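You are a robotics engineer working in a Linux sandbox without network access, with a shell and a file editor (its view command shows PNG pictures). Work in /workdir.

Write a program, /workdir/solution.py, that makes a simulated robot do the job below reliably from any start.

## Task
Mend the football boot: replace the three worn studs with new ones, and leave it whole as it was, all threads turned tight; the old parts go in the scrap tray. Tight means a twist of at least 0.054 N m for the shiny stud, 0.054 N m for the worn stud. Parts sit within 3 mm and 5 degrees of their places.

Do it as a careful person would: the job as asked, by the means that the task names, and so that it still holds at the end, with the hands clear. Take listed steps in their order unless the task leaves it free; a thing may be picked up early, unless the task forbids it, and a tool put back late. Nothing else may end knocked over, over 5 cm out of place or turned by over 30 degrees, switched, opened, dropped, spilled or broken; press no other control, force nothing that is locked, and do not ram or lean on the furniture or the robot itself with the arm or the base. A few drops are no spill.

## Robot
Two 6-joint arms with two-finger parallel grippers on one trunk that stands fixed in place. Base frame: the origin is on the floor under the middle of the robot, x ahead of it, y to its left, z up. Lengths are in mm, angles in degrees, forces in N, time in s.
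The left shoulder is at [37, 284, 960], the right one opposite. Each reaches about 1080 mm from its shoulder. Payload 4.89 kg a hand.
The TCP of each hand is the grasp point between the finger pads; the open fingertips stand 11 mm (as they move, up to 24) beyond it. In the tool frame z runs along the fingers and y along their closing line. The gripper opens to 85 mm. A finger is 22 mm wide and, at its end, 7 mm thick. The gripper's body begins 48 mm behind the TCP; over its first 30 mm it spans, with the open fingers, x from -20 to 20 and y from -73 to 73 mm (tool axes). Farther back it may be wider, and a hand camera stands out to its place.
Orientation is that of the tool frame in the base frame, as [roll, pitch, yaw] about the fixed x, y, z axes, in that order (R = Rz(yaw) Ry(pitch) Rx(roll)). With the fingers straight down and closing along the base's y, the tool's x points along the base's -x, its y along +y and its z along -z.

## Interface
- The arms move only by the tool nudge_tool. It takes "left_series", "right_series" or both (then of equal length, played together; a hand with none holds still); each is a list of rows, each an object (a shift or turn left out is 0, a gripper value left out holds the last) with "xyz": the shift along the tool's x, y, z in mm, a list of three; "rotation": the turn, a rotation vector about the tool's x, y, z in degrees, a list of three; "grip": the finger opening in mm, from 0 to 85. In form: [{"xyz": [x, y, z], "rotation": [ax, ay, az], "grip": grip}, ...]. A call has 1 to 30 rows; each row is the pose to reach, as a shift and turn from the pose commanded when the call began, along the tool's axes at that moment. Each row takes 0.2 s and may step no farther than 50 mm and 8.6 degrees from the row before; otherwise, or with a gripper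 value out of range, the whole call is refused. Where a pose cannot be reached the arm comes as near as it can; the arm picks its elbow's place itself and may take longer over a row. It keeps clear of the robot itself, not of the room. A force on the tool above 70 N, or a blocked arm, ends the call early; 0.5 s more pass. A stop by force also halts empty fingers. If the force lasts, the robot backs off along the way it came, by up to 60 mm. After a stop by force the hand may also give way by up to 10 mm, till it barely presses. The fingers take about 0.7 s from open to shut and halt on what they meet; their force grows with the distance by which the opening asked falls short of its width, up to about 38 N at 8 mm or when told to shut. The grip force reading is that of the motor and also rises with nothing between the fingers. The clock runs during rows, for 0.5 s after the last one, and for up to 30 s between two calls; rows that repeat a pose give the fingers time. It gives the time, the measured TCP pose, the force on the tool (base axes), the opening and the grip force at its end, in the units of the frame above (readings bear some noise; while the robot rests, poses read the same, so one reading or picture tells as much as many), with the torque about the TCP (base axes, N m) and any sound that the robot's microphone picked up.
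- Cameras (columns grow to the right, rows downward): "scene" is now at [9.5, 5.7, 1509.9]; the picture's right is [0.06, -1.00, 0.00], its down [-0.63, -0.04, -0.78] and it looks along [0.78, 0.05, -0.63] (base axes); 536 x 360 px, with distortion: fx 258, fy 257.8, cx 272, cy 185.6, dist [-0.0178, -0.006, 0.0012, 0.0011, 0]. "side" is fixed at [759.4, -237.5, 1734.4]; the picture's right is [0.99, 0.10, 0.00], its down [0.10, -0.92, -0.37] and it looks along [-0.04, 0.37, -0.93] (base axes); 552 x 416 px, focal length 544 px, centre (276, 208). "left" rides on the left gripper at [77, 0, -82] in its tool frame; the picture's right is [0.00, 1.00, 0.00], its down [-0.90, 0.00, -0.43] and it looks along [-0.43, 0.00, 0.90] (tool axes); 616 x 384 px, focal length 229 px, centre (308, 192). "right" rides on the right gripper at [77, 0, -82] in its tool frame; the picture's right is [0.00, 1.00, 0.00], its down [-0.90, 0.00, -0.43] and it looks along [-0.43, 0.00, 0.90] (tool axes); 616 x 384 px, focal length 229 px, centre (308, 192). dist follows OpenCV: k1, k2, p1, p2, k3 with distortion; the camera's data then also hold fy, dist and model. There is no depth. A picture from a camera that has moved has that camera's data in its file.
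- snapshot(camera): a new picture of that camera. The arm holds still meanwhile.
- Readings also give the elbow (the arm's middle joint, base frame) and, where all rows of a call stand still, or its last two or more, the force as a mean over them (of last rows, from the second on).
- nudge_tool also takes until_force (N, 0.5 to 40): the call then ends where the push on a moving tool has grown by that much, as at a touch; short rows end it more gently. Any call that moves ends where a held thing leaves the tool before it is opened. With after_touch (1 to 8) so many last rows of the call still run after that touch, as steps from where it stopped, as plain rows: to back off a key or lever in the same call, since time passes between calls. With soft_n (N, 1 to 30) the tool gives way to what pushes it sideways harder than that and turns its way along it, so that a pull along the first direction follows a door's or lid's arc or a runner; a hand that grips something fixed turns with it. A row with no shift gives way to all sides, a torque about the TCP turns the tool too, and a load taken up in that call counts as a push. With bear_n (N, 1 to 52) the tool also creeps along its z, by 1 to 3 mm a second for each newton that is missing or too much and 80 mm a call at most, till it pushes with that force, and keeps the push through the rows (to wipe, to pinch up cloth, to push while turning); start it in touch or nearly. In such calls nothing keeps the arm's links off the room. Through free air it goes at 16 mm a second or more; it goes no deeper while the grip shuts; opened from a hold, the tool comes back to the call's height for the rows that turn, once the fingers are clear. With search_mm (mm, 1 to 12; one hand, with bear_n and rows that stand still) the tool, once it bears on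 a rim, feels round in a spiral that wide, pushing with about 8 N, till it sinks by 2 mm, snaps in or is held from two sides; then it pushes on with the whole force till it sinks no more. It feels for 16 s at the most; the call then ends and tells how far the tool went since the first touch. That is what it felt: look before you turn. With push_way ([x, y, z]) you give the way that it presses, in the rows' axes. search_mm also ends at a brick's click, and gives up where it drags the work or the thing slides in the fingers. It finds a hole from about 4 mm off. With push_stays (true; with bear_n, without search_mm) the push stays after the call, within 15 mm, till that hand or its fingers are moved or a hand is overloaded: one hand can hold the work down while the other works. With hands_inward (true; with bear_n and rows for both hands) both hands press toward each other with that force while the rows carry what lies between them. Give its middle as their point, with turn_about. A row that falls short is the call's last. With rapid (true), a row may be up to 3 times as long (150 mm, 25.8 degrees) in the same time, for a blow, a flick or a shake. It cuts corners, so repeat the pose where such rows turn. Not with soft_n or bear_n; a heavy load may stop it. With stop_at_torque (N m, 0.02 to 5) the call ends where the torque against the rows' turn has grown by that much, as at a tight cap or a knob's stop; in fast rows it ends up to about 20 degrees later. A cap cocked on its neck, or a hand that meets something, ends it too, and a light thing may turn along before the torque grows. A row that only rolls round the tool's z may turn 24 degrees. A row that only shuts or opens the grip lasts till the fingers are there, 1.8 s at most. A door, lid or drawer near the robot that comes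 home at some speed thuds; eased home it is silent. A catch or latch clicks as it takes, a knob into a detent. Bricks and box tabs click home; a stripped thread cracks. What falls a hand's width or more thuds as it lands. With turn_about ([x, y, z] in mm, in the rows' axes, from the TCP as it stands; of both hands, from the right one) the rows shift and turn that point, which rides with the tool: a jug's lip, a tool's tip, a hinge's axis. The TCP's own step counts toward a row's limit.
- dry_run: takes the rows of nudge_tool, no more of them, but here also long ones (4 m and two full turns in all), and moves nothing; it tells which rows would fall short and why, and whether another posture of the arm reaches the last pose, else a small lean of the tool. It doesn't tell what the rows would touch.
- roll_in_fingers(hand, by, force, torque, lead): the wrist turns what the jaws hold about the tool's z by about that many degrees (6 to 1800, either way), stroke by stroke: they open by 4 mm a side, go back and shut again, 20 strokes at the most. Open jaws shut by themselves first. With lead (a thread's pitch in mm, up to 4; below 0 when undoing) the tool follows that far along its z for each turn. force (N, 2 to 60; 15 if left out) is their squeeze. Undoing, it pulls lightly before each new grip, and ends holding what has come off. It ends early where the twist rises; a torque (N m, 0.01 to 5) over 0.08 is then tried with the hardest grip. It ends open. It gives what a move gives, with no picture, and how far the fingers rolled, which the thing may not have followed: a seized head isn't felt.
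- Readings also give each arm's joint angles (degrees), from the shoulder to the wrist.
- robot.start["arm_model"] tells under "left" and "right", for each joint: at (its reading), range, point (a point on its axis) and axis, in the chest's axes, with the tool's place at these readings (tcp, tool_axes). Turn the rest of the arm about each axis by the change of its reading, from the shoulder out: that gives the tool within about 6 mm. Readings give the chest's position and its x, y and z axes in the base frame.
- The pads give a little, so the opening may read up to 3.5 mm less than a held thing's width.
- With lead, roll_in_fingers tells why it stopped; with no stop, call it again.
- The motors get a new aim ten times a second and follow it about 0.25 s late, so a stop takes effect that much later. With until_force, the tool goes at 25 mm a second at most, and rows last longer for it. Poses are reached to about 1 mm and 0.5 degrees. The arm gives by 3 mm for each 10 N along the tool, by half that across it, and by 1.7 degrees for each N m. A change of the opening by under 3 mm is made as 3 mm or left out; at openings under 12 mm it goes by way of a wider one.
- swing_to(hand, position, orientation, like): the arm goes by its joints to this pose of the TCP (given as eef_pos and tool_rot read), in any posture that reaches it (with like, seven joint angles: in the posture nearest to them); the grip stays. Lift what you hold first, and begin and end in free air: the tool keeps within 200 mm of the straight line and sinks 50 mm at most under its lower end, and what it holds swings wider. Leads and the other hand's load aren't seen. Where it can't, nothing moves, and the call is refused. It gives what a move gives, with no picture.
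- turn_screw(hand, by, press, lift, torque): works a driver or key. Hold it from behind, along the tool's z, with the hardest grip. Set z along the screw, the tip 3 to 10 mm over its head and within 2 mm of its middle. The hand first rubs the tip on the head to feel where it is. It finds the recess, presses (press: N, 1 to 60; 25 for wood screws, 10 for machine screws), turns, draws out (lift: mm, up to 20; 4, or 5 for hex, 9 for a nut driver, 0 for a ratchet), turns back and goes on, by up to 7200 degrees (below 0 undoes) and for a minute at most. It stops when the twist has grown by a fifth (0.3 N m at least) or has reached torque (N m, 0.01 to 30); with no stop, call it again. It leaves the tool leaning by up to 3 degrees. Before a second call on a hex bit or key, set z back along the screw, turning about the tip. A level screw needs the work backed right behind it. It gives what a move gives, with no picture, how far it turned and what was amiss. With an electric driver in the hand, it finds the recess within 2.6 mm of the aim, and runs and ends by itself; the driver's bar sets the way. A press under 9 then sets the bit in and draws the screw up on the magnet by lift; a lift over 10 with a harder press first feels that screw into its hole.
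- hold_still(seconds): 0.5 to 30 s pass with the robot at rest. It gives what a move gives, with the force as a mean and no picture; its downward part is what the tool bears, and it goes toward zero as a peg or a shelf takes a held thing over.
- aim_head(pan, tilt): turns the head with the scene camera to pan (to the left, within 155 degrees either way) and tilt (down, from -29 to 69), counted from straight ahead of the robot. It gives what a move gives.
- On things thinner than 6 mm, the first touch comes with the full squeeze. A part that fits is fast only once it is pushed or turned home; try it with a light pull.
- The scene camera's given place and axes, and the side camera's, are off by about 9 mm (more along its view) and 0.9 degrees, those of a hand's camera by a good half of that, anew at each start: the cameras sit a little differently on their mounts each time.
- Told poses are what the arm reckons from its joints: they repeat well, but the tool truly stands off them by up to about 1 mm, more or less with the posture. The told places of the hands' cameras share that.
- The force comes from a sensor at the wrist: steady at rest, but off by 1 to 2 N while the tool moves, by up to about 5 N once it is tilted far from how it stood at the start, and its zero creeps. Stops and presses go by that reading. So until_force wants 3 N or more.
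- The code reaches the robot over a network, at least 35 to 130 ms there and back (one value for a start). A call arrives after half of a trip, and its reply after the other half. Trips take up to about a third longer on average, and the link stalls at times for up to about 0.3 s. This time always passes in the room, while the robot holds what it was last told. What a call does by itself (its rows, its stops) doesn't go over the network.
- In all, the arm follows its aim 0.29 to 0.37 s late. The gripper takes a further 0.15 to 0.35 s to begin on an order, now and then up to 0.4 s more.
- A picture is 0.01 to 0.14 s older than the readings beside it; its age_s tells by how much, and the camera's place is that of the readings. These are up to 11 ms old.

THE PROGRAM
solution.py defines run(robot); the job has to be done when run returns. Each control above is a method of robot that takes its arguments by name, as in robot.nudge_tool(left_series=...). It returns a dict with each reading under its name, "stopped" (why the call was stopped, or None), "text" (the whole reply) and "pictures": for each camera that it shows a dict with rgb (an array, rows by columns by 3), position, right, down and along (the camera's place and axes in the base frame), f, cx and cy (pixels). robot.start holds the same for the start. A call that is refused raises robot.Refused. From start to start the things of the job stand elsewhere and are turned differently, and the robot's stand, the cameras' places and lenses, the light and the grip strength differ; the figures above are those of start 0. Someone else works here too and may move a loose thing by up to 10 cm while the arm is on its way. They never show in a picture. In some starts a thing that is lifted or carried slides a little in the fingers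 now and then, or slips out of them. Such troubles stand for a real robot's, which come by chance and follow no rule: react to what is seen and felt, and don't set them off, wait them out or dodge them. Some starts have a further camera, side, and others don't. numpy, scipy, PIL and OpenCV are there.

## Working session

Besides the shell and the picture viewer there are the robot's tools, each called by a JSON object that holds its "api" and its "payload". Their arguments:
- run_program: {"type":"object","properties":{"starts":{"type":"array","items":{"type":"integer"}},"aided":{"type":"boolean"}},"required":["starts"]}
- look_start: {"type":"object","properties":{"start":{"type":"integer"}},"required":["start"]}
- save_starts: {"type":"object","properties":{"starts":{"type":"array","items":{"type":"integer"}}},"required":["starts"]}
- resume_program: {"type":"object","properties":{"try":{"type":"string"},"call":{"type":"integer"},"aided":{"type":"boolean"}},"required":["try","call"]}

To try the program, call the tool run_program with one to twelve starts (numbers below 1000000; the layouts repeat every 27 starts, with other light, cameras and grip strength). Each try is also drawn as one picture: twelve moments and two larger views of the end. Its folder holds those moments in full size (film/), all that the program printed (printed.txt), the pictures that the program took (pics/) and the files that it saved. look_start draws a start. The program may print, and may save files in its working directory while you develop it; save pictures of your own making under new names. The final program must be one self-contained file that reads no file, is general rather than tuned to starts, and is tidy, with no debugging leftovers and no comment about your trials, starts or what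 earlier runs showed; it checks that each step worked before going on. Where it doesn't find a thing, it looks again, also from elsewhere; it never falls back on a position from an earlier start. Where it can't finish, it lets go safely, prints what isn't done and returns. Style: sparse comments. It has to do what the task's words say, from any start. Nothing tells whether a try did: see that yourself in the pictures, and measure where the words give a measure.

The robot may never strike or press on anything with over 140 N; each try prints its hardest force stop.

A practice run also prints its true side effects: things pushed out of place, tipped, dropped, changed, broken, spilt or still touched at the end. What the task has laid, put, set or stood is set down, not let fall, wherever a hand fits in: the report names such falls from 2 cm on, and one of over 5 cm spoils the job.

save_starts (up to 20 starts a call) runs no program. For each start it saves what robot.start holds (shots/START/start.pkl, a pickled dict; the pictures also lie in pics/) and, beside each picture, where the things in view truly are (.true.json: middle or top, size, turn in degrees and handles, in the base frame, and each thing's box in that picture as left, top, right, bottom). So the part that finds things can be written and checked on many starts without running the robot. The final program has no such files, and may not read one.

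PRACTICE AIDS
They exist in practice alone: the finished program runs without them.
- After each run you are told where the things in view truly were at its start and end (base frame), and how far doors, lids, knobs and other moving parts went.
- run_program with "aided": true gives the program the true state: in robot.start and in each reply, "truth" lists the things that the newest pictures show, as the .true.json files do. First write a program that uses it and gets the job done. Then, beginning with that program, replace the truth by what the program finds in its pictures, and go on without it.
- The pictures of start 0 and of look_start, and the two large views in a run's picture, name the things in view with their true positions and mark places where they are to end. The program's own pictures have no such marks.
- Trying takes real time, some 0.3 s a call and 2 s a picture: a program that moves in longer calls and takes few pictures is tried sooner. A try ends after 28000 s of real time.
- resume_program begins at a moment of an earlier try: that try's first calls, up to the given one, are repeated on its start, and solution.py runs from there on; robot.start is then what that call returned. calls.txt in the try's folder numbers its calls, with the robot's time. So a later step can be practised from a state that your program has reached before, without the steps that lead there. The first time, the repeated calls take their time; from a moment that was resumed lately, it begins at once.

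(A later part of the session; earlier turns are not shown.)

```bash
cd /workdir; cat src/a_core.py src/b_fit.py
```

```text
"""Replaces the worn studs of a football boot that stands, sole up, on its last."""
import collections
import copy
import functools
import itertools

import cv2
import numpy as np
from scipy.optimize import least_squares
from scipy.spatial.transform import Rotation

UP = np.array([0.0, 0.0, 1.0])
WORN_STUDS = 3
FLATS, HEXAGON, THREAD, PITCH = 16.0, 9.7, 4.8, 0.8     # a stud: across flats, lengths, thread pitch
HOME = 360 * THREAD / PITCH                             # degrees from the thread's start to its end


class Trouble(Exception):
    """A step did not work."""


# ---------------------------------------------------------------- geometry

def turn(axis, degrees):
    return Rotation.from_rotvec(np.asarray(degrees, float)[..., None] * axis, degrees=True).as_matrix()


def unit(v):
    return v / np.linalg.norm(v, axis=-1, keepdims=True)


def heading(degrees):
    angle = np.radians(degrees)
    return np.stack([np.cos(angle), np.sin(angle), np.zeros_like(angle)], -1)


def bearing(v):
    return np.degrees(np.arctan2(v[..., 1], v[..., 0]))


def dot(a, b):
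    return np.sum(a * b, -1)


def length(v):
    return np.linalg.norm(v, axis=-1)


def grid(*ranges):
    return np.array(list(itertools.product(*ranges)), float)


def angle_between(Ra, Rb):
    return np.degrees(np.arccos(np.clip((np.sum(Ra * Rb, (-2, -1)) - 1) / 2, -1, 1)))


def between(a, b):
    return np.degrees(np.arccos(np.clip(dot(a, b), -1, 1)))


class Thing:
    """A shape at a place."""

    def __init__(self, shape, place, axes, score=0.0):
        self.shape, self.place, self.axes, self.score = shape, place, axes, score

    def at(self, local):
        return self.place + np.asarray(local, float) @ self.axes.T

    def seen_from(self, p, R):
        return Thing(self.shape, (self.place - p) @ R, R.T @ self.axes, self.score)

    def carried_by(self, p, R):
        return Thing(self.shape, p + R @ self.place, R @ self.axes, self.score)


# ---------------------------------------------------------------- the hand

def hand_axes(yaw, pitch=0.0, roll=0.0):
    """Fingers down, the camera on the side opposite to heading(yaw); pitch tips the fingers toward that heading."""
    return turn(UP, yaw) @ turn([0, 1, 0], -pitch) @ turn([1, 0, 0], roll) @ np.diag([-1.0, 1.0, -1.0])


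def fingertip(opening):
    """How far the fingertips stand beyond the TCP; they move on an arc."""
    return float(np.sqrt(57.5 ** 2 - (opening / 2 - 5.7) ** 2) - 33.0)


def finger_boxes(opening, margin=0.0):
    """The fingers and the gripper's body as boxes (x, y, z spans) in the tool's frame."""
    tip, half = fingertip(opening), opening / 2
    boxes = [((-18, 18), (-40, 40), (-92, -48))]
    for x, y, z in (((-11, 11), (half, half + 6.5), (tip - 38, tip)),
                    ((-7, 7), (half + 6.5, half + 11.5), (tip - 38, tip - 7)),
                    ((-13, 13), (half, half + 28), (tip - 52, tip - 40)),
                    ((-17, 17), (half - 4, min(half + 36, 73)), (-62, tip - 52)),
                    ((-17, 17), (half - 4, min(half + 50, 73)), (-92, -62))):
        boxes += [(x, y, z), (x, (-y[1], -y[0]), z)]
    return np.array(boxes, float) + [-margin, margin]


@functools.lru_cache(None)
def hand_balls(opening, spacing):
    """The whole hand, with its camera, as places in the tool's frame and their radii."""
    points = []
    for box in [*finger_boxes(opening), ((-54, -32), (-18, 18), (-120, -80))]:
        steps = (spacing, 2 * spacing, 1.5 * spacing) if box[2][1] > 0 else (max(2 * spacing, 20),) * 3
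        points.append(grid(*(np.linspace(a, b, int(np.ceil((b - a) / step)) + 1) for (a, b), step in zip(box, steps))))
    balls = [(*point, 0) for point in np.vstack(points)]
    balls += [(x, y, z, 3) for x, z in ((60, -86), (80, -77), (88, -90), (95, -103), (75, -113)) for y in (-18, 0, 18)]
    balls += [(45, 0, -117, 13), (60, 0, -112, 13)] + [(0, 0, z, 38) for z in range(-100, -241, -20)]
    return np.array(balls, np.float32)


# ---------------------------------------------------------------- arms

class Arm:
    """One arm: its kinematics, and the pose that it was last told."""

    def __init__(self, robot, side):
        self.robot, self.side = robot, side
        model = robot.start["arm_model"][side]
        joint, axis = np.array(model["point"]), np.array(model["axis"])
        self.base = joint[0] + robot.start["chest position"]
        across = axis[1]
        in_plane = lambda v: np.linalg.norm(v - across * (v @ across))
        self.upper, self.fore = in_plane(joint[3] - joint[1]), in_plane(joint[4] - joint[3])
        self.offset = (joint[5] - joint[0]) @ across
        tool_z = np.array(model["tool_axes"][2])
        self.hand = (model["tcp"] - joint[5]) @ tool_z
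        self.link = abs((joint[6] - joint[5]) @ axis[5])
        self.roll_limit = model["range"][6][1]
        self.lens = np.zeros(6)
        self.calibrated = self.parked = False
        self.held, self.overview = None, []
        self.read(robot.start)
        self.grip = self.width
        self.sync()

    def read(self, reply):
        self.reply = reply
        self.at = np.array(reply[self.side + "_eef_pos"], float)
        self.axes = Rotation.from_euler("xyz", reply[self.side + "_tool_rot"], degrees=True).as_matrix()
        self.force = np.array(reply[self.side + "_contact_force"], float)
        self.torque = np.array(reply[self.side + "_wrist_torque"], float)
        self.width = reply[self.side + "_width"]

    def sync(self):
        self.p, self.R = self.at.copy(), self.axes.copy()

    def posture(self, p, R):
        """Angles (swing, pitch, side, roll), the spare reach in mm, and places along the wrist and forearm."""
        z = R[..., 2]
        wrist = p - self.hand * z
        d = wrist - self.base
        swing = bearing(d) - np.degrees(np.arcsin(np.clip(self.offset / length(d[..., :2]), -1, 1)))
        out, across = heading(swing), heading(swing + 90)
        pitch = np.arctan2(dot(z, out), -z[..., 2])
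        link = np.cos(pitch)[..., None] * out + np.sin(pitch)[..., None] * UP
        roll = np.arctan2(dot(link, R[..., 1]), -dot(link, R[..., 0]))
        bend = wrist - self.link * link
        inner = bend - self.offset * across
        span = length(inner - self.base)
        rise = np.arccos(np.clip((span ** 2 + self.fore ** 2 - self.upper ** 2) / (2 * span * self.fore), -1, 1))[..., None]
        back = unit(self.base - inner)
        forearm = np.cos(rise) * back + np.sin(rise) * np.cross(across, back)
        places = [wrist, (wrist + bend) / 2, bend, (bend + inner) / 2] + [inner + forearm * far for far in range(0, 241, 60)]
        angles = np.stack([swing, *np.degrees([pitch, np.arcsin(np.clip(dot(z, across), -1, 1)), roll])], -1)
        return angles, self.upper + self.fore - span, np.stack(places, -2)

    def reaches(self, p, R, spare=12.0):
        angles, left, _ = self.posture(p, R)
        pitch, side, roll = angles[..., 1], np.abs(angles[..., 2]), np.abs(angles[..., 3])
        return (left > spare) & (side < 68) & (pitch > -45) & (pitch < 95) & (roll < self.roll_limit - 4)

    def line(self, start, goal, step=40.0, swing=7.5):
        """Places and axes along a straight line, turning the way that the wrist's joints allow."""
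        a, b = self.posture(*start)[0], self.posture(*goal)[0]
        count = int(length(goal[0] - start[0]) / step) + 1
        while True:
            share = np.linspace(0, 1, count + 1)[:, None]
            q = (a + (b - a) * share).T
            axes = hand_axes(*q[:3]) @ turn(UP, q[3])
            worst = angle_between(axes[1:], axes[:-1]).max()
            if worst <= swing:
                return (start[0] + (goal[0] - start[0]) * share)[1:], axes[1:]
            count = max(count + 1, int(count * worst / swing))

    def go(self, p, R=None, step=40.0, **options):
        return self.play(list(zip(*self.line((self.p, self.R), (p, self.R if R is None else R), step))), **options)

    def play(self, poses, **options):
        """Runs (place, axes[, opening]) rows; returns why they stopped, or None."""
        for first in range(0, len(poses), 30):
            part, rows = poses[first:first + 30], []
            for pose in part:
                row = {"xyz": (self.R.T @ (pose[0] - self.p)).tolist(),
                       "rotation": Rotation.from_matrix(self.R.T @ pose[1]).as_rotvec(degrees=True).tolist()}
                if len(pose) > 2:
                    row["grip"] = self.grip = float(pose[2])
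                rows.append(row)
            self.read(self.robot.nudge_tool(**{self.side + "_series": rows}, **options))
            if self.reply["stopped"]:
                self.sync()
                return self.reply["stopped"]
            self.p, self.R = part[-1][0].copy(), part[-1][1].copy()
        return None

    def settle(self, p, R):
        """Takes out what is left between the pose wanted and the pose read; the hand must be free of contact."""
        for _ in range(3):
            self.sync()
            if length(p - self.at) < 0.3 and angle_between(R, self.axes) < 0.3:
                break
            self.go(p, R)
        self.p, self.R = p.copy(), R.copy()

    def touch(self, path, R):
        """Follows a path till something is felt; tells whether it was."""
        return self.play([(p, R) for p in path], until_force=4) is not None

        return self.play([(self.p, self.R, opening)])

    def rest(self, seconds=0.6):
        self.read(self.robot.hold_still(seconds=seconds))
        return self.force

    def look(self):
        return View(self.robot.snapshot(camera=self.side)["pictures"][self.side], self)


# ---------------------------------------------------------------- cameras

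class View:
    """A picture with its camera; a hand's camera is corrected by its arm's calibration."""

    def __init__(self, picture, arm=None):
        self.rgb, self.arm = picture["rgb"], arm
        self.told_place = np.array(picture["position"], float)
        told = np.array([picture["right"], picture["down"], picture["along"]], float).T
        self.told_axes = Rotation.from_matrix(told).as_matrix()
        self.focal = np.array([picture["f"], picture.get("fy", picture["f"])])
        self.centre = np.array([picture["cx"], picture["cy"]]) - 0.5
        self.dist = picture.get("dist")
        self.maps = {}
        self.aim(arm.lens if arm else np.zeros(6))
        if arm:
            self.tool, self.opening = (arm.at.copy(), arm.axes.copy()), arm.width

    def aim(self, lens):
        self.maps.pop("open", None)
        self.place = self.told_place + self.told_axes @ lens[:3]
        self.axes = self.told_axes @ Rotation.from_rotvec(lens[3:], degrees=True).as_matrix()

    def pixels(self, points):
        local = (points - self.place) @ self.axes
        return local[..., :2] / np.maximum(local[..., 2:], 1e-3) * self.focal + self.centre

    def rays(self, pixels):
        flat = (np.asarray(pixels, float) - self.centre) / self.focal
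        if self.dist is not None:
            flat = cv2.undistortPoints(flat.reshape(-1, 1, 2), np.eye(3), np.array(self.dist, float)).reshape(flat.shape)
        return unit(np.concatenate([flat, np.ones_like(flat[..., :1])], -1) @ self.axes.T)

    def on_plane(self, pixels, z):
        rays = self.rays(pixels)
        return self.place + rays * ((z - self.place[2]) / np.minimum(rays[..., 2:], -1e-3))

    def shows(self, point, margin=10):
        """Whether a point lies well inside the part of the picture that the fingers leave free."""
        x, y = np.rint(self.pixels(point)).astype(int)
        rows, columns = self.rgb.shape[:2]
        return ((point - self.place) @ self.axes[:, 2] > 40 and 14 <= x < columns - 14 and 14 <= y < rows - 14
                and self.open_area()[y - margin:y + margin + 1, x - margin:x + margin + 1].all())

    def open_area(self):
        """Marks the pixels that the hand's own fingers leave free."""
        if "open" not in self.maps:
            free = np.ones(self.rgb.shape[:2], np.uint8)
            for box in finger_boxes(self.opening, 3.0) if self.arm else ():
                corners = self.tool[0] + grid(*box) @ self.tool[1].T
                cv2.fillConvexPoly(free, cv2.convexHull(np.clip(self.pixels(corners), -3000, 3000).astype(np.int32)), 0)
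            self.maps["open"] = free > 0
        return self.maps["open"]

    def likeness(self, shiny):
        """From -1 to 1: how much each pixel looks like bright steel, or else like a worn stud's dark brown."""
        name = "steel" if shiny else "brown"
        if name not in self.maps:
            rgb = cv2.GaussianBlur(self.rgb.astype(np.float32), (0, 0), 0.6)
            spread, (red, green, blue) = np.ptp(rgb, axis=2), cv2.split(rgb + 1)
            white = np.clip(rgb.min(2) - spread / 2, 0, 255)
            if shiny:
                signs = [(0.28 - spread / (rgb.max(2) + 5)) / 0.12,
                         np.maximum(white - cv2.medianBlur(white.astype(np.uint8), 61), 0) / 35]
            else:
                signs = [(0.75 - blue / red) / 0.15, (green / red - 0.45) / 0.12, (135 - red) / 25]
            self.maps[name] = np.clip(np.min(signs, 0), -1, 1)
        return self.maps[name]

    def edges(self, blur):
        if blur not in self.maps:
            self.maps[blur] = cv2.GaussianBlur(self.edges(0), (0, 0), blur) if blur else edge_field(self.rgb)
        return self.maps[blur]


def edge_field(rgb):
    """Per pixel, the strength of the colour edge, as a vector at twice the angle of its normal."""
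    shade = cv2.GaussianBlur(np.sqrt(rgb.astype(np.float32) / 255), (0, 0), 0.5)
    dx, dy = (cv2.Scharr(shade, -1, a, 1 - a) / 32 for a in (1, 0))
    xx, yy, xy = (cv2.transform(a * b, np.ones((1, 3))) for a, b in ((dx, dx), (dy, dy), (dx, dy)))
    nearby = cv2.GaussianBlur(xx + yy, (0, 0), 1.3) + 0.02 ** 2
    return np.dstack([(xx - yy) / nearby, 2 * xy / nearby])


# ---------------------------------------------------------------- fitting shapes to pictures

class Shape:
    """Short pieces of a thing's edges: place, direction times length, and the normals of the two faces that meet."""

    def __init__(self, pieces, hider=None):
        self.pieces, self.hider = pieces, hider
        self.place, self.run, self.left, self.right = (np.array([p[k] for p in pieces], np.float32) for k in range(4))
        self.smooth = np.array([p[4] for p in pieces])

    def match(self, views, places, axes, blur=0):
        """How well the edges show in the views, for each of the poses."""
        places, axes = places.astype(np.float32), np.broadcast_to(axes, (len(places), 3, 3)).astype(np.float32)
        found = total = 0.0
        for view in views:
            turned = (view.axes.T @ axes).astype(np.float32)
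            at = self.place @ turned.transpose(0, 2, 1) + ((places - view.place) @ view.axes).astype(np.float32)[:, None]
            run = self.run @ turned.transpose(0, 2, 1)
            eye = np.einsum("nij,ni->nj", axes, view.place - places).astype(np.float32)
            a, b = (eye @ face.T > np.sum(face * self.place, 1) for face in (self.left, self.right))
            shown = np.where(self.smooth, a ^ b, a | b)
            if self.hider:
                shown &= ~self.hider(self.place, eye)
            depth = np.maximum(at[..., 2], 1.0)
            x, y = at[..., 0] / depth, at[..., 1] / depth
            dx, dy = run[..., 0] - x * run[..., 2], run[..., 1] - y * run[..., 2]
            size = np.hypot(dx, dy) + 1e-6
            focal, centre = view.focal.astype(np.float32), view.centre.astype(np.float32)
            edge = cv2.remap(view.edges(blur), x * focal[0] + centre[0], y * focal[1] + centre[1], cv2.INTER_LINEAR)
            weight = shown * size / depth
            found = found + np.sum(weight * (edge[..., 0] * (dy * dy - dx * dx) - edge[..., 1] * 2 * dx * dy) / size ** 2, 1)
            total = total + weight.sum(1)
        return found / np.maximum(total, 1e-6)

    def search(self, views, places, axes, blur):
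        """The best of many places."""
        return places[self.match(views, places, axes, blur).argmax()]

    def fit(self, views, place, axes, spread, blurs=(1.5, 0.7, 0.7, 0, 0, 0), count=160, settle=None, frame=np.eye(3)):
        """Climbs from a pose; spread holds the steps along the frame's axes (mm) and about them (degrees)."""
        dice, spread = np.random.default_rng(0), np.array(spread, float)
        for blur in blurs:
            steps = dice.normal(size=(count, 6)) * spread
            steps[0] = 0
            places, turned = place + steps[:, :3] @ frame.T, turn(steps[:, 3:] @ frame.T, 1) @ axes
            scores = self.match(views, settle(places, turned) if settle else places, turned, blur)
            best = steps[np.argsort(-scores)[:count // 16]]
            step = (best.mean(0) + best[0]) / 2
            place, axes = place + frame @ step[:3], turn(frame @ step[3:], 1) @ axes
            spread = np.clip(best.std(0) * 1.2, spread * 0.5, spread)
        if settle:
            place = settle(place[None], axes[None])[0]
        return Thing(self, place, axes, float(self.match(views, place[None], axes)[0]))


class Group(Shape):
    """Things that keep their places among each other; each is matched in the views that show it."""

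    def __init__(self, members):
        self.members = members

    def match(self, views, places, axes, blur=0):
        return np.mean([thing.shape.match(near, places + axes @ thing.place, axes @ thing.axes, blur)
                        for thing, near in self.members], 0)


def segment(a, b, left, right, count, smooth=False):
    a, b = np.array(a, float), np.array(b, float)
    return [(a + (b - a) * (k + 0.5) / count, (b - a) / count, left, right, smooth) for k in range(count)]


def prism(low, high, count, smooth=False, rims=(True, True)):
    """The edges of a body between two outlines whose corners run anticlockwise."""
    low, high = np.array(low, float), np.array(high, float)
    faces = unit(np.cross(np.roll(low, -1, 0) - low, high - low))
    pieces = []
    for k in range(len(low)):
        pieces += segment(low[k], high[k], faces[k - 1], faces[k], count[0], smooth)
        for ring, end, drawn in zip((low, high), (-UP, UP), rims):
            if drawn:
                pieces += segment(ring[k], ring[(k + 1) % len(ring)], faces[k], end, count[1])
    return pieces


def ring(radius, z, corners, first=0.0):
    return [radius * heading(first + 360 * k / corners) + z * UP for k in range(corners)]


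def oblong(long, wide, z):
    return [(a * long / 2, b * wide / 2, z) for a, b in ((1, 1), (-1, 1), (-1, -1), (1, -1))]


class StudShape(Shape):
    """The origin is the middle of the hexagon's underside; z points to the tip, a flat faces x."""

    def __init__(self, tip_radius, height, shiny):
        hexagon = [ring(FLATS / np.sqrt(3), z, 6, 30) for z in (0, HEXAGON)]
        cone = ring(7.6, HEXAGON, 16), ring(tip_radius, height, 16)
        thread = [ring(2.3, z, 8) for z in (-THREAD, 0)]
        super().__init__(prism(*hexagon, (3, 3)) + prism(*cone, (3, 1), True, (False, True))
                         + prism(*thread, (2, 1), True, (True, False)), self.hidden)
        self.height, self.shiny = height, shiny
        self.parts = np.vstack([*hexagon, cone[1]]), np.vstack(thread)
        self.hull = np.vstack([self.parts[0], thread[0]])
        self.middle = np.array([0.0, 0.0, 0.42 * height])
        faces = [(8 * heading(a) + side * heading(a + 90) + z * UP, heading(a), 22.0)
                 for a, side, z in grid(range(0, 360, 60), (-2.4, 2.4), (2.3, 7.4))]
        faces += [((7.6 + (tip_radius - 7.6) * share) * heading(a) + (HEXAGON + (height - HEXAGON) * share) * UP,
                   unit((height - HEXAGON) * heading(a) + (7.6 - tip_radius) * UP), 1.8 * (height - HEXAGON))
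                  for a, share in grid(range(0, 360, 30), (0.25, 0.75))]
        faces += [(place, way, area) for radius, z, way, area in ((0.65 * tip_radius, height, UP, tip_radius ** 2 / 2),
                                                                  (6.0, 0, -UP, 34.0)) for place in ring(radius, z, 6)]
        self.patches = [np.array(column, np.float32) for column in zip(*faces)]

    def match(self, views, places, axes, blur=0):
        """Adds the faces' colour to the edges; of a shiny stud those faces count that mirror the room above."""
        at, normal = (np.broadcast_to(part @ np.swapaxes(axes, -1, -2), (len(places), *part.shape)) for part in self.patches[:2])
        colour = 0.0
        for view in views:
            sight = unit(view.place - places)[:, None]
            facing = dot(normal, sight)
            counts = np.clip((2 * facing * normal[..., 2] - sight[..., 2]) / 0.4, 0, 1) if self.shiny else 0.7
            pixels = view.pixels(places[:, None] + at).astype(np.float32)
            like = cv2.remap(view.likeness(self.shiny), pixels, None, cv2.INTER_LINEAR)
            colour = colour + (np.maximum(facing, 0) * counts * like) @ self.patches[2]
        return super().match(views, places, axes, blur) + 0.3 * colour / len(views) / 200

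    def hidden(self, points, eye):
        out = np.zeros((len(eye), len(points)), bool)
        for z, radius in ((0, 8.2), (HEXAGON, 7.4), ((HEXAGON + self.height) / 2, 6.3)):
            share = (z - points[:, 2]) / (eye[:, 2:] - points[:, 2] + 1e-3)
            x, y = (points[:, k] + share * (eye[:, k:k + 1] - points[:, k]) for k in (0, 1))
            out |= (share > 1e-3) & (share < 1) & (x * x + y * y < radius ** 2)
        return out


NEW, WORN = StudShape(5.5, 18.6, True), StudShape(7.0, 12.2, False)


def box_shape(size):
    return Shape(prism(oblong(*size[:2], 0), oblong(*size), (1, 16)))


def views_of(views, point, most):
    """The nearest views that show a point."""
    return sorted((v for v in views if v.shows(point)), key=lambda v: length(v.place - point))[:most]


def fit_standing_stud(views, rough, shape):
    place = shape.search(views, rough + grid(range(-6, 7, 2), range(-6, 7, 2), range(-8, 9, 2)), np.eye(3), 0.7)
    return max((shape.fit(views, place, turn(UP, spin), [1, 1, 1, 0, 0, 10]) for spin in (0, 30)), key=lambda f: f.score)


def fit_loose_stud(views, spot, shape, thorough=True):
    """The likeliest pose of a stud on the level of a spot: lying, in a hole, on an end, or leaning.

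    It is scored in the views that show it best, since in others it may be hidden or mirror its surroundings."""
    def resting(middles, axes):
        places = middles - axes @ shape.middle
        places[:, 2] = middles[:, 2] - (axes[:, 2] @ shape.hull.T).min(1)
        return places

    every = range(0, 360, 20)
    kinds = [(grid(every, [90], [0]), resting, 0, 3), (grid([0], [0], [0, 20, 40]), None, 0, 1),
             (grid([0], [0, 180], [0, 20, 40]), resting, 0, 2), (grid(every, [40], [0]), resting, 3, 1),
             (grid(every, [70, 108, 124], [0, 30]), resting, 6, 4)]
    shifts, fits = grid(range(-6, 7, 2), range(-6, 7, 2), [0]), []
    for angles, settle, tipping, tries in kinds if thorough else kinds[:4]:
        yaw, tilt, spin = angles.T
        axes = np.repeat(turn(UP, yaw) @ turn([0, 1, 0], tilt) @ turn(UP, spin), len(shifts), 0)
        middles = spot + np.tile(shifts, (len(angles), 1))
        scores = shape.match(views, settle(middles, axes) if settle else middles, axes, 0.7).reshape(len(angles), -1)
        for k in np.argsort(-scores.max(1))[:tries if thorough else 1]:
            first = k * len(shifts) + scores[k].argmax()
            fit = shape.fit(views, middles[first], axes[first], [0.9, 0.9, 0.5, tipping, tipping, 8],
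                            (0.7, 0.7, 0, 0, 0, 0), 240 if tipping else 96, settle)
            fit.score -= 0.04 if tipping else 0
            fits.append(fit)
    best = max(fits, key=lambda f: f.score)
    scores = [[kind.match(shape, [view], best.place[None], best.axes)[0] for view in views] for kind in (StudShape, Shape)]
    whole, edges = np.sort(scores)[:, -max(2, int(0.6 * len(views) + 0.9)):].mean(1)
    best.score = min(whole, 1.7 * edges)
    return best


def fit_held_stud(view, held, straight):
    """The pose of a stud between the pads, in the tool's frame; unless taken straight, they may have twisted it.

    One picture tells little about depth, so that stays as expected."""
    (tcp, tool), shape = view.tool, held.shape
    guess, across = held.carried_by(tcp, tool), tool[:, 1]
    middle = guess.at(shape.middle)
    sight = unit(middle - view.place)
    frame = np.column_stack([unit(np.cross(across, sight)), across, unit(sight - across * (sight @ across))])
    starts, play = grid(range(-45, 46, 15), (0, -14, 14, -28, 28), (0, 30)), 3
    if straight:
        side = unit(np.cross(guess.axes[:, 2], across))
        guess.axes = np.column_stack([across, side, np.cross(across, side)])
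        starts, play = [(0, 0, 30 * (view.opening > FLATS + 1.2))], 0
    fits, shifts = [], np.arange(-8, 8.1)[:, None] * frame[:, 0]
    for twist, tip, spin in starts:
        axes = turn(tool[:, 2], twist) @ turn(across, tip) @ guess.axes @ turn(UP, spin)
        place = middle - axes @ shape.middle
        ends = (place + shape.hull @ axes.T - tcp) @ across
        place = shape.search([view], place - (ends.min() + ends.max()) / 2 * across + shifts, axes, 1.5)
        fit = shape.fit([view], place, axes, [0.8, 0.5, 0, play, play, play], frame=frame)
        ends = (fit.at(shape.hull) - tcp) @ across
        fit.place = fit.place - (ends.min() + ends.max()) / 2 * across
        fits.append((fit.score - 0.03 * abs(np.ptp(ends) - view.opening) - abs(tip) / 300, fit))
    return max(fits, key=lambda pair: pair[0])[1].seen_from(tcp, tool)
```

```bash
cd /workdir; cat src/c_calib.py src/d_scene.py
```

```text
# ---------------------------------------------------------------- calibration

def features(view):
    grey = cv2.createCLAHE(2.0, (6, 4)).apply(cv2.cvtColor(view.rgb, cv2.COLOR_RGB2GRAY))
    spots, marks = cv2.SIFT_create(contrastThreshold=0.02, enable_precise_upscale=True).detectAndCompute(
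        grey, view.open_area().astype(np.uint8))
    if len(spots) < 20:
        raise Trouble("a picture shows too little")
    return np.array([s.pt for s in spots]), np.sqrt(marks / marks.sum(1, keepdims=True))


def crossing(places, rays):
    """For pairs of rays: the angle by which they miss, how far off they meet, and the sine between them."""
    gap = places[1] - places[0]
    normal = np.cross(rays[0], rays[1])
    sine = np.maximum(np.linalg.norm(normal, axis=-1), 1e-6)
    far = [np.sum(np.cross(gap, rays[1 - k]) * normal, -1) / sine ** 2 for k in (0, 1)]
    miss = np.sum(gap * normal, -1) / sine / np.hypot(far[0], far[1])
    return miss, np.minimum(*far), sine


def pad_shape(opening):
    """The edges of the finger pads that the hand's camera sees."""
    tip, pieces, seen = fingertip(opening), [], np.array([1.0, 0.0, 0.0])
    for side in (-1, 1):
        inner, outer = side * opening / 2, side * (opening / 2 + 6.5)
        pieces += segment((-7, inner, tip), (7, inner, tip), seen, seen, 8)
        pieces += segment((-11, inner, tip - 5), (-11, inner, tip - 35), seen, seen, 12)
        pieces += segment((11, outer, tip - 5), (11, outer, tip - 35), seen, seen, 10)
        for x, z in ((9.5, tip - 1.5), (11, tip - 37.5)):
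            pieces += segment((x, inner + side, z), (x, outer - side, z), seen, seen, 6)
    return Shape(pieces)


def calibrate(arm, views):
    """Finds how the hand's camera sits: its turn from spots that the views share, its place from the fingers."""
    found, pairs = [features(v) for v in views], []
    for i, j in itertools.combinations(range(len(views)), 2):
        alike = found[i][1] @ found[j][1].T
        best = alike.argmax(1)
        apart = np.sqrt(np.maximum(2 - 2 * np.sort(alike, 1)[:, -2:], 1e-9))
        good = np.flatnonzero((apart[:, 1] < 0.85 * apart[:, 0]) & (alike.argmax(0)[best] == np.arange(len(best))))
        pairs.append((views[i], views[j], found[i][0][good], found[j][0][best[good]]))

    def meet(lens):
        for v in views:
            v.aim(lens)
        parts = [crossing((a.place, b.place), (a.rays(pa), b.rays(pb))) for a, b, pa, pb in pairs if len(pa)]
        return [np.concatenate(column) for column in zip(*parts)]

    blend = copy.copy(views[0])
    blend.rgb, blend.maps = np.mean([v.rgb for v in views], 0), {}
    pads, (tcp, axes) = pad_shape(blend.opening), blend.tool
    lens, focal = np.zeros(6), blend.focal[0]
    shifts = grid(range(-15, 16, 2), range(-15, 16, 2), range(-27, 28, 3)) @ blend.told_axes.T
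    blend.aim(lens)
    lens[:3] = blend.told_axes.T @ (tcp - pads.search([blend], tcp - shifts, axes, 2.0))
    for gate in (10.0, 3.0, 1.2, None):
        blend.aim(lens)
        seen = pads.fit([blend], tcp, axes, [1.2, 1.2, 1.2, 0, 0, 0]).place
        lens[:3] += blend.told_axes.T @ (tcp - seen)
        miss, far, sine = meet(lens)
        if gate:
            keep = (np.abs(miss) * focal < gate) & (far > 80) & (far < 900) & (sine > 0.1)
            if keep.sum() < 40:
                raise Trouble("the %s camera's pictures do not agree" % arm.side)
            lens[3:] = least_squares(lambda x: meet(np.r_[lens[:3], x])[0][keep] * focal, lens[3:],
                                     loss="cauchy", f_scale=gate / 3).x
    arm.lens, arm.calibrated = lens, True


# ---------------------------------------------------------------- the bench

def tinted(rgb, name):
    low, high = {"sole": ((4, 110, 90), (13, 255, 255)), "sole from afar": ((5, 150, 100), (12, 255, 255)),
                 "tray": ((-8, 130, 30), (3, 255, 255)), "mat": ((100, 65, 30), (120, 255, 255)),
                 "rack": ((14, 85, 90), (26, 200, 255))}[name]
    hsv = cv2.cvtColor(rgb, cv2.COLOR_RGB2HSV).astype(int)
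    hsv[..., 0] -= 180 * (hsv[..., 0] > 160)
    return np.all((hsv >= low) & (hsv <= high), -1)


def disc(radius):
    return cv2.getStructuringElement(cv2.MORPH_ELLIPSE, (2 * radius + 1,) * 2)


def outlines(mask, opening=1, closing=3):
    """The outlines of a mask's patches, the largest first."""
    mask = cv2.morphologyEx(mask.astype(np.uint8), cv2.MORPH_OPEN, disc(opening))
    mask = cv2.morphologyEx(mask, cv2.MORPH_CLOSE, disc(closing))
    found = cv2.findContours(mask, cv2.RETR_EXTERNAL, cv2.CHAIN_APPROX_NONE)[0]
    return [c[:, 0] for c in sorted(found, key=cv2.contourArea, reverse=True) if len(c) > 12]


def peaks(values, spacing, least):
    """The (x, y) cells of the local maxima, the highest first."""
    found = np.argwhere((values == cv2.dilate(values, disc(spacing))) & (values > least))
    return found[np.argsort(-values[tuple(found.T)])][:, ::-1]


def best_apart(studs, gap):
    """Of fits that lie close together, keeps the best."""
    studs = sorted(studs, key=lambda stud: -stud.score)
    middles = [stud.at(stud.shape.middle) for stud in studs]
    return [stud for k, stud in enumerate(studs) if all(length(middles[k] - other) > gap for other in middles[:k])]


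class Socket:
    """A threaded hole in the sole. Its state is "worn", "empty", "started" or "sound"."""

    def __init__(self, stud):
        self.place, self.flat = stud.place, bearing(stud.axes[:, 0])
        self.state = "worn" if stud.shape is WORN else "sound"
        self.mended = self.state == "worn"
        self.turns_in = HOME

    def rise(self):
        return max(THREAD - self.turns_in * PITCH / 360, 0.0)

    def stud(self):
        return Thing(WORN if self.state == "worn" else NEW, self.place + self.rise() * UP, turn(UP, self.flat))


class Bench:
    """What stands on the table, as a plan in millimetre cells, and how much room it leaves."""
    CELLS = 700
    SIZES = {"plate": (220, 120, 15), "rack": (140, 50, 20), "tray": (120, 90, 25)}
    BOSS, TRAY_FLOOR, LAST = 4.0, 4.0, 160.8      # heights: a socket's rim, the tray's floor, the rims over the mat

    def __init__(self, middle):
        self.corner = np.round(middle[:2]) - self.CELLS / 2
        self.boss = middle[2]
        self.blocks, self.boxes = {}, {}
        self.sole = self.mat_area = self.brink = None
        self.sockets, self.loose, self.scrapped = [], [], []
        self.awkward, self.phantoms = [], []      # places where a grasp was tried; where a stud was seen wrongly
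        self.bar = 0.57                           # the score from which a fit may be a stud

    @property
    def mat(self):
        return self.boss - self.LAST

    def plan(self, view, image, z, cell=1):
        """An image of a view laid onto the level plane at z."""
        lens = np.array([[view.focal[0], 0, view.centre[0]], [0, view.focal[1], view.centre[1]], [0, 0, 1]])
        to_view = lens @ view.axes.T @ np.column_stack([[cell, 0, 0], [0, cell, 0], np.r_[self.corner, z] - view.place])
        count = self.CELLS // cell
        laid = cv2.warpPerspective(image, to_view, (count, count), flags=cv2.INTER_LINEAR | cv2.WARP_INVERSE_MAP)
        laid[np.add.outer(to_view[2, 1] * np.arange(count), to_view[2, 0] * np.arange(count)) + to_view[2, 2] < 20] = 0
        return laid

    def unhidden(self, view, z):
        """The pixels in which neither the fingers nor the boot hide the level z."""
        free = view.open_area().astype(np.uint8) * 255
        if self.sole is not None and z < self.boss - 30:
            boot = np.vstack([self.sole[::8] + UP * rise for rise in (15, -75)])
            boot = boot[(boot - view.place) @ view.axes[:, 2] > 10]
            if len(boot):
                cv2.fillConvexPoly(free, cv2.convexHull(view.pixels(boot).astype(np.int32)), 0)
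        return free

    def seeing(self, views, point, most):
        return [v for v in views_of(views, point, len(views))
                if self.unhidden(v, point[2])[tuple(np.rint(v.pixels(point)).astype(int)[::-1])]][:most]

    def mosaic(self, views, z):
        """The level z from above, as the median of the views, and how many of them see each cell."""
        seen = np.array([self.plan(v, self.unhidden(v, z), z) == 255 for v in views])
        stack = np.array([self.plan(v, v.rgb, z) for v in views])
        stack[~seen] = 255
        count = seen.sum(0)
        return np.take_along_axis(np.sort(stack, 0), (np.maximum(count - 1, 0) // 2)[None, ..., None], 0)[0], count

    # -- room

    def cells(self, points):
        return np.clip(np.rint(points[..., :2] - self.corner).astype(np.int32), 0, self.CELLS - 1)

    def area(self, shapes):
        mask = np.zeros((self.CELLS,) * 2, np.uint8)
        for points in shapes:
            cv2.fillPoly(mask, [np.rint((np.asarray(points)[:, :2] - self.corner) * 8).astype(np.int32)], 1, shift=3)
        return mask

    def block(self, name, mask, top):
        """Enters something solid that reaches from the table up to a height."""
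        self.blocks.pop(name, None)
        if mask.any():
            outside, inside = (cv2.distanceTransform(m.astype(np.uint8), cv2.DIST_L2, 5) for m in (mask == 0, mask > 0))
            self.blocks[name] = (np.minimum(outside, 999) - np.clip(inside - 1, 0, 999), np.float32(top))

    def room(self, points, skip=()):
        """How far points are from the nearest solid thing, up to 60 mm; the table is not counted."""
        cells, heights = self.cells(points).reshape(-1, 2), points[..., 2].astype(np.float32).ravel()
        index, least = cells[:, 1] * self.CELLS + cells[:, 0], np.full(len(heights), 60, np.float32)
        for name, (distance, top) in self.blocks.items():
            if name not in skip:
                low = np.flatnonzero(heights < top + 60)
                beside, above = distance.ravel()[index[low]], heights[low] - top
                apart = np.where((beside > 0) & (above > 0), np.sqrt(beside ** 2 + above ** 2), np.maximum(beside, above))
                least[low] = np.minimum(least[low], apart)
        return least.reshape(points.shape[:-1])

    def exposure(self, points):
        """How far points are outside the part of the mat on which a stud that slipped would stay."""
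        cells = self.cells(points)
        return self.brink[cells[..., 1], cells[..., 0]]

    def footprint(self, name):
        return self.area([self.boxes[name].at(oblong(*self.SIZES[name]))] if name in self.boxes else [])

    def enter(self, without=None):
        """Enters all that is known as blocks, but for the stud or socket that is to be worked on."""
        for name, size in self.SIZES.items():
            mask = self.footprint(name)
            self.block(name, mask - cv2.erode(mask, disc(7)) if name == "tray" else mask, self.mat + size[2])
        self.block("boot", self.area([self.sole]), self.boss - self.BOSS)
        others = [s for s in self.sockets if s is not without]
        self.block("bosses", self.area([s.place + ring(10.5, 0, 12) for s in others]), self.boss)
        for state, top in (("worn", WORN.height), ("sound", NEW.height), ("started", NEW.height + THREAD)):
            self.block(state, self.area([s.place + ring(9.3, 0, 12) for s in others if s.state == state]), self.boss + top)
        scrapped = [self.boxes["tray"].at(place + np.array(ring(12, 0, 12))) for place in self.scrapped]
        self.block("scrapped", self.area(scrapped), self.mat + self.TRAY_FLOOR + FLATS)
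        self.blocks = {name: block for name, block in self.blocks.items() if not name.startswith("loose")}
        for k, stud in enumerate(s for s in self.loose if s is not without):
            parts = [stud.at(part).astype(np.float32) for part in stud.shape.parts]
            self.block("loose %d" % k, self.area([cv2.convexHull(part[:, :2].copy())[:, 0] for part in parts]), np.vstack(parts)[:, 2].max())

    def supports(self):
        """The levels on which a stud may lie, by name, each with its area."""
        levels = {name: (self.mat + rise, cv2.erode(self.footprint(name), disc(rim)) > 0) for name, rise, rim in
                  (("plate", self.SIZES["plate"][2], 1), ("rack", self.SIZES["rack"][2], 1), ("tray", self.TRAY_FLOOR, 8))}
        taken = sum(self.footprint(name) for name in self.SIZES) + (self.blocks.get("clutter", [1])[0] <= 0)
        around = cv2.distanceTransform(1 - self.mat_area, cv2.DIST_L2, 5) < 110
        levels["table"] = (self.mat, around & (cv2.dilate(taken.astype(np.uint8), disc(4)) == 0))
        studs = self.area([s.place + ring(15, 0, 12) for s in self.sockets if s.state != "empty"])
        levels["boot"] = (self.boss - self.BOSS, self.area([self.sole]) > studs)
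        return levels

    # -- the boot

    def find_sole(self, views):
        """Takes the height at which the views agree best on the sole's outline."""
        masks = []
        for v in views:
            orange = tinted(cv2.blur(v.rgb, (3, 3)), "sole")
            masks.append(np.dstack([orange & v.open_area(), ~orange & v.open_area()]).astype(np.float32))

        def discord(z):
            votes = sum(self.plan(v, m, z, 3) for v, m in zip(views, masks))
            return np.sum(votes[..., 0] * votes[..., 1]) / max(np.sum(votes[..., 0] ** 2), 1)

        z = self.boss - self.BOSS
        if not self.sockets:
            z = min(z + np.arange(-90, 91, 10.0), key=discord)
            z = min(z + np.arange(-8, 9, 2.0), key=discord) + 3
        self.boss = z + self.BOSS
        picture, count = self.mosaic(views, z)
        for outline in outlines(tinted(picture, "sole") & (count >= 2), 2, 12):
            wide, long = sorted(cv2.minAreaRect(outline)[1])
            if 200 < long < 340 and 70 < wide < 130:
                return np.column_stack([outline + self.corner, np.full(len(outline), z)])
        raise Trouble("the boot is not to be seen")

    def boot_frame(self, sole=None):
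        """The middle of the sole, and axes whose x runs along it."""
        sole = self.sole if sole is None else sole
        m = cv2.moments(sole[:, :2].astype(np.float32))
        yaw = np.degrees(np.arctan2(2 * m["mu11"], m["mu20"] - m["mu02"]) / 2)
        return np.array([m["m10"] / m["m00"], m["m01"] / m["m00"], self.boss]), turn(UP, yaw)

    def find_sockets(self, views):
        self.sole = self.find_sole(views)
        inside, found = cv2.erode(self.area([self.sole]), disc(7)), []
        for shape in (NEW, WORN):
            z = self.boss + shape.height - 1
            seen = [self.plan(v, self.unhidden(v, z), z) == 255 for v in views]
            like = sum(self.plan(v, np.maximum(v.likeness(shape.shiny), 0), z) * free for v, free in zip(views, seen))
            like = cv2.GaussianBlur(like / (np.sum(seen, 0) + 0.5), (0, 0), 3.0)
            for x, y in peaks((like - cv2.GaussianBlur(like, (0, 0), 8.0)) * inside, 10, 0.1)[:10]:
                rough = np.r_[self.corner + (x, y), self.boss]
                near = views_of(views, rough, 8)
                found += [fit_standing_stud(near, rough, shape)] if len(near) > 1 else []
        studs = best_apart([stud for stud in found if stud.score > 0.55], 20)
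        if sum(stud.shape is WORN for stud in studs) != WORN_STUDS:
            raise Trouble("the worn studs are not all to be seen")
        self.sockets = [Socket(stud) for stud in studs]
        self.boss = float(np.median([s.place[2] for s in self.sockets]))
        self.sole[:, 2] = self.boss - self.BOSS
        for socket in self.sockets:
            socket.place[2] = self.boss

    def shift_boot(self, old, new, turned):
        self.sole = new + (self.sole - old) @ turned.T
        for socket in self.sockets:
            socket.place, socket.flat = new + turned @ (socket.place - old), socket.flat + bearing(turned[:, 0])
        self.boxes["plate"] = self.boxes["plate"].seen_from(old, np.eye(3)).carried_by(new, turned)

    def track_boot(self, views, about, reach=4):
        """Follows a small shift of the boot by the studs that stand in it."""
        studs = [s.stud() for s in self.sockets if s.state in ("worn", "sound")]
        members = [(stud.seen_from(about, np.eye(3)), views_of(views, stud.at(stud.shape.middle), 3)) for stud in studs]
        group = Group([member for member in members if member[1]])
        if not group.members:
            raise Trouble("no stud of the boot is in view")
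        place = group.search(views, about + grid(*[range(-reach, reach + 1, 2)] * 2, [0]), np.eye(3), 1.5)
        fit = group.fit(views, place, np.eye(3), [0.8, 0.8, 0, 0, 0, reach / 8 * (len(group.members) > 2)], count=96)
        print("   track %d %.2f" % (len(group.members), fit.score), (fit.place - about)[:2].round(1), round(bearing(fit.axes[:, 0]), 1))  #D
        if fit.score < 0.35:
            raise Trouble("the boot is not where it was")
        self.shift_boot(about, fit.place, fit.axes)

    def find_boot_again(self, views):
        (old, old_axes), (new, new_axes) = self.boot_frame(), self.boot_frame(self.find_sole(views))
        yaw = (bearing(new_axes[:, 0]) - bearing(old_axes[:, 0]) + 90) % 180 - 90
        if length(new - old) > 6 or abs(yaw) > 3:
            self.shift_boot(old, new, turn(UP, yaw))
        self.track_boot(views, self.boot_frame()[0], 10)

    def find_plate(self, views):
        """Finds the base plate of the last."""
        middle, axes = self.boot_frame()
        shape, near = box_shape(self.SIZES["plate"]), views_of(views, middle - self.LAST * UP, 10)
        places = middle + grid(range(-45, 46, 3), range(-6, 7, 3), [-self.LAST]) @ axes.T
        self.boxes["plate"] = shape.fit(near, shape.search(near, places, axes, 1.5), axes, [2, 2, 0, 0, 0, 1.2], count=240)

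    # -- the things around it

    def find_box(self, views, name):
        size, fits = self.SIZES[name], []
        picture, count = self.mosaic(views, self.mat + size[2] - 2)
        for outline in outlines(tinted(picture, name) & (count > 0), 2, 3):
            middle, sides, yaw = cv2.minAreaRect(outline)
            misfit = np.abs(np.sort(sides)[::-1] - size[:2]).max()
            before = bearing(self.boxes[name].axes[:, 0]) if name in self.boxes else 0
            yaw = before + (yaw + 90 * (sides[0] < sides[1]) - before + 90) % 180 - 90
            box = Thing(box_shape(size), np.r_[self.corner + middle, self.mat], turn(UP, yaw))
            if misfit < 16 and name == "rack":
                near = self.seeing(views, box.place + size[2] * UP, 6)
                if len(near) > 1:
                    fits.append(box.shape.fit(near, box.place, box.axes, [2, 2, 1.5, 0, 0, 1.5], count=240))
            elif misfit < 16:
                box.score = 1 - misfit / 40
                fits.append(box)
        best = max((f for f in fits if f.score > 0.6), key=lambda f: f.score, default=None)
        if best:
            self.boxes[name] = best
        return best

    def find_clutter(self, views):
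        """Whatever is neither mat nor table counts as 45 mm high at its edge, and twice that farther in."""
        picture, count = self.mosaic(views, self.mat)
        patches = [o for o in outlines(tinted(picture, "mat") & (count > 0), 2, 3) if cv2.contourArea(o) > 8000]
        if not patches:
            raise Trouble("the mat is not to be seen")
        self.mat_area = self.area([cv2.convexHull(np.vstack(patches))[:, 0] + self.corner])
        self.brink = cv2.distanceTransform(1 - cv2.erode(self.mat_area, disc(45)), cv2.DIST_L2, 5)
        known = self.mat_area | cv2.dilate(self.footprint("tray") | self.footprint("rack"), disc(6))
        beyond = (cv2.dilate(known, disc(4)) == 0) & (count > 0)
        shade = np.log(cv2.blur(picture, (3, 3)) + 8.0)
        shade -= np.median(shade[beyond & (cv2.dilate(self.mat_area, disc(25)) > 0)], 0)
        other = beyond & ((np.ptp(shade, axis=2) > 0.3) | (shade.mean(2) < -0.9))
        clutter = self.area([o + self.corner for o in outlines(other, 3, 5) if cv2.contourArea(o) > 700])
        self.block("clutter", clutter, self.mat + 45)
        self.block("tall clutter", cv2.erode(clutter, disc(24)), self.mat + 90)

    def stud_spots(self, views, place, radius):
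        """Places, the likeliest first, around which the views show a ring of edges of a stud's size."""
        y, x = np.mgrid[-15:16, -15:16]
        far, around = np.hypot(x, y), np.arctan2(y, x)
        arcs = [np.exp(-((far - 8.3) / 2.0) ** 2 / 2 + 6 * np.cos(around - k * np.pi / 4)) for k in range(8)]
        spots, near = [], self.area([place + ring(radius, 0, 24)]) > 0
        for name, (z, area) in self.supports().items():
            if not (area & near).any() or (name == "boot") != (place[2] > self.boss - 50):
                continue
            total = count = 0.0
            for view in views:
                seen = cv2.erode(self.plan(view, self.unhidden(view, z), z + 9), disc(3)) == 255
                total, count = total + edge_field(self.plan(view, view.rgb, z + 9)) * seen[..., None], count + seen
            edges = (total / (count[..., None] + 0.7)).astype(np.float32)
            sectors = np.sort([sum(cv2.filter2D(edges[..., k], -1, arc * wave(2 * around) / arc.sum())
                                   for k, wave in enumerate((np.cos, np.sin))) for arc in arcs], 0)
            value = sectors[1:5].mean(0) * (area & near)
            spots += [(value[y, x], np.r_[self.corner + (x, y), z], name) for x, y in peaks(value, 9, 0.04)]
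        return [spot[1:] for spot in sorted(spots, key=lambda spot: -spot[0])]

    def loose_stud(self, views, spot, support):
        near = self.seeing(views, spot + 8 * UP, 5)
        shapes = [shape for shape in (NEW, WORN) if len(near) > 1 and fit_loose_stud(near, spot, shape, False).score > self.bar - 0.19]
        if shapes:
            stud = self.lying(max((fit_loose_stud(near, spot, shape) for shape in shapes), key=lambda f: f.score), support, spot[2])
            doubted = any(length(stud.middle - place) < 15 for place in self.phantoms)
            return stud if stud.score > (0.76 if doubted else self.bar) else None

    def lying(self, stud, support, level):
        stud.support, stud.level, stud.middle = support, level, stud.at(stud.shape.middle)
        stud.tries = sum(length(stud.middle - place) < 8 for place in self.awkward)
        return stud

    def enter_in_socket(self, stud):
        """If a stud stands in a socket that was thought empty, it is entered there."""
        for socket in self.sockets:
            if socket.state == "empty" and stud.axes[2, 2] > 0.95 and length(stud.place - socket.place - 2 * UP) < 6.5:
                socket.state, socket.flat = "started" if stud.shape is NEW else "worn", bearing(stud.axes[:, 0])
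                print("   in a socket: %.2f" % stud.score, socket.state, stud.place - socket.place)  #D
                return True
        return False

    def find_loose(self, views, place, radius):
        """Renews what is known of the loose studs around a place."""
        found = []
        for spot, support in self.stud_spots(views, place, radius)[:int(radius / 10) + 2]:
            if all(length(spot + 8 * UP - stud.middle) > 13 or stud.score < 0.7 for stud in found):
                found += filter(None, [self.loose_stud(views, spot, support)])
        found = [stud for stud in best_apart(found, 13) if not self.enter_in_socket(stud)]
        print("   loose", *("%s %s %s t%.0f %.2f;" % ("new" if s.shape is NEW else "worn", s.support, s.middle.round(1), between(s.axes[:, 2], UP), s.score) for s in found))  #D
        kept = [stud for stud in self.loose if length(stud.middle - place) > radius - 10
                and all(length(stud.middle - other.middle) > 13 for other in found)]
        self.loose = kept + [stud for stud in found if stud.shape is NEW or stud.support != "tray"]
        return found
```

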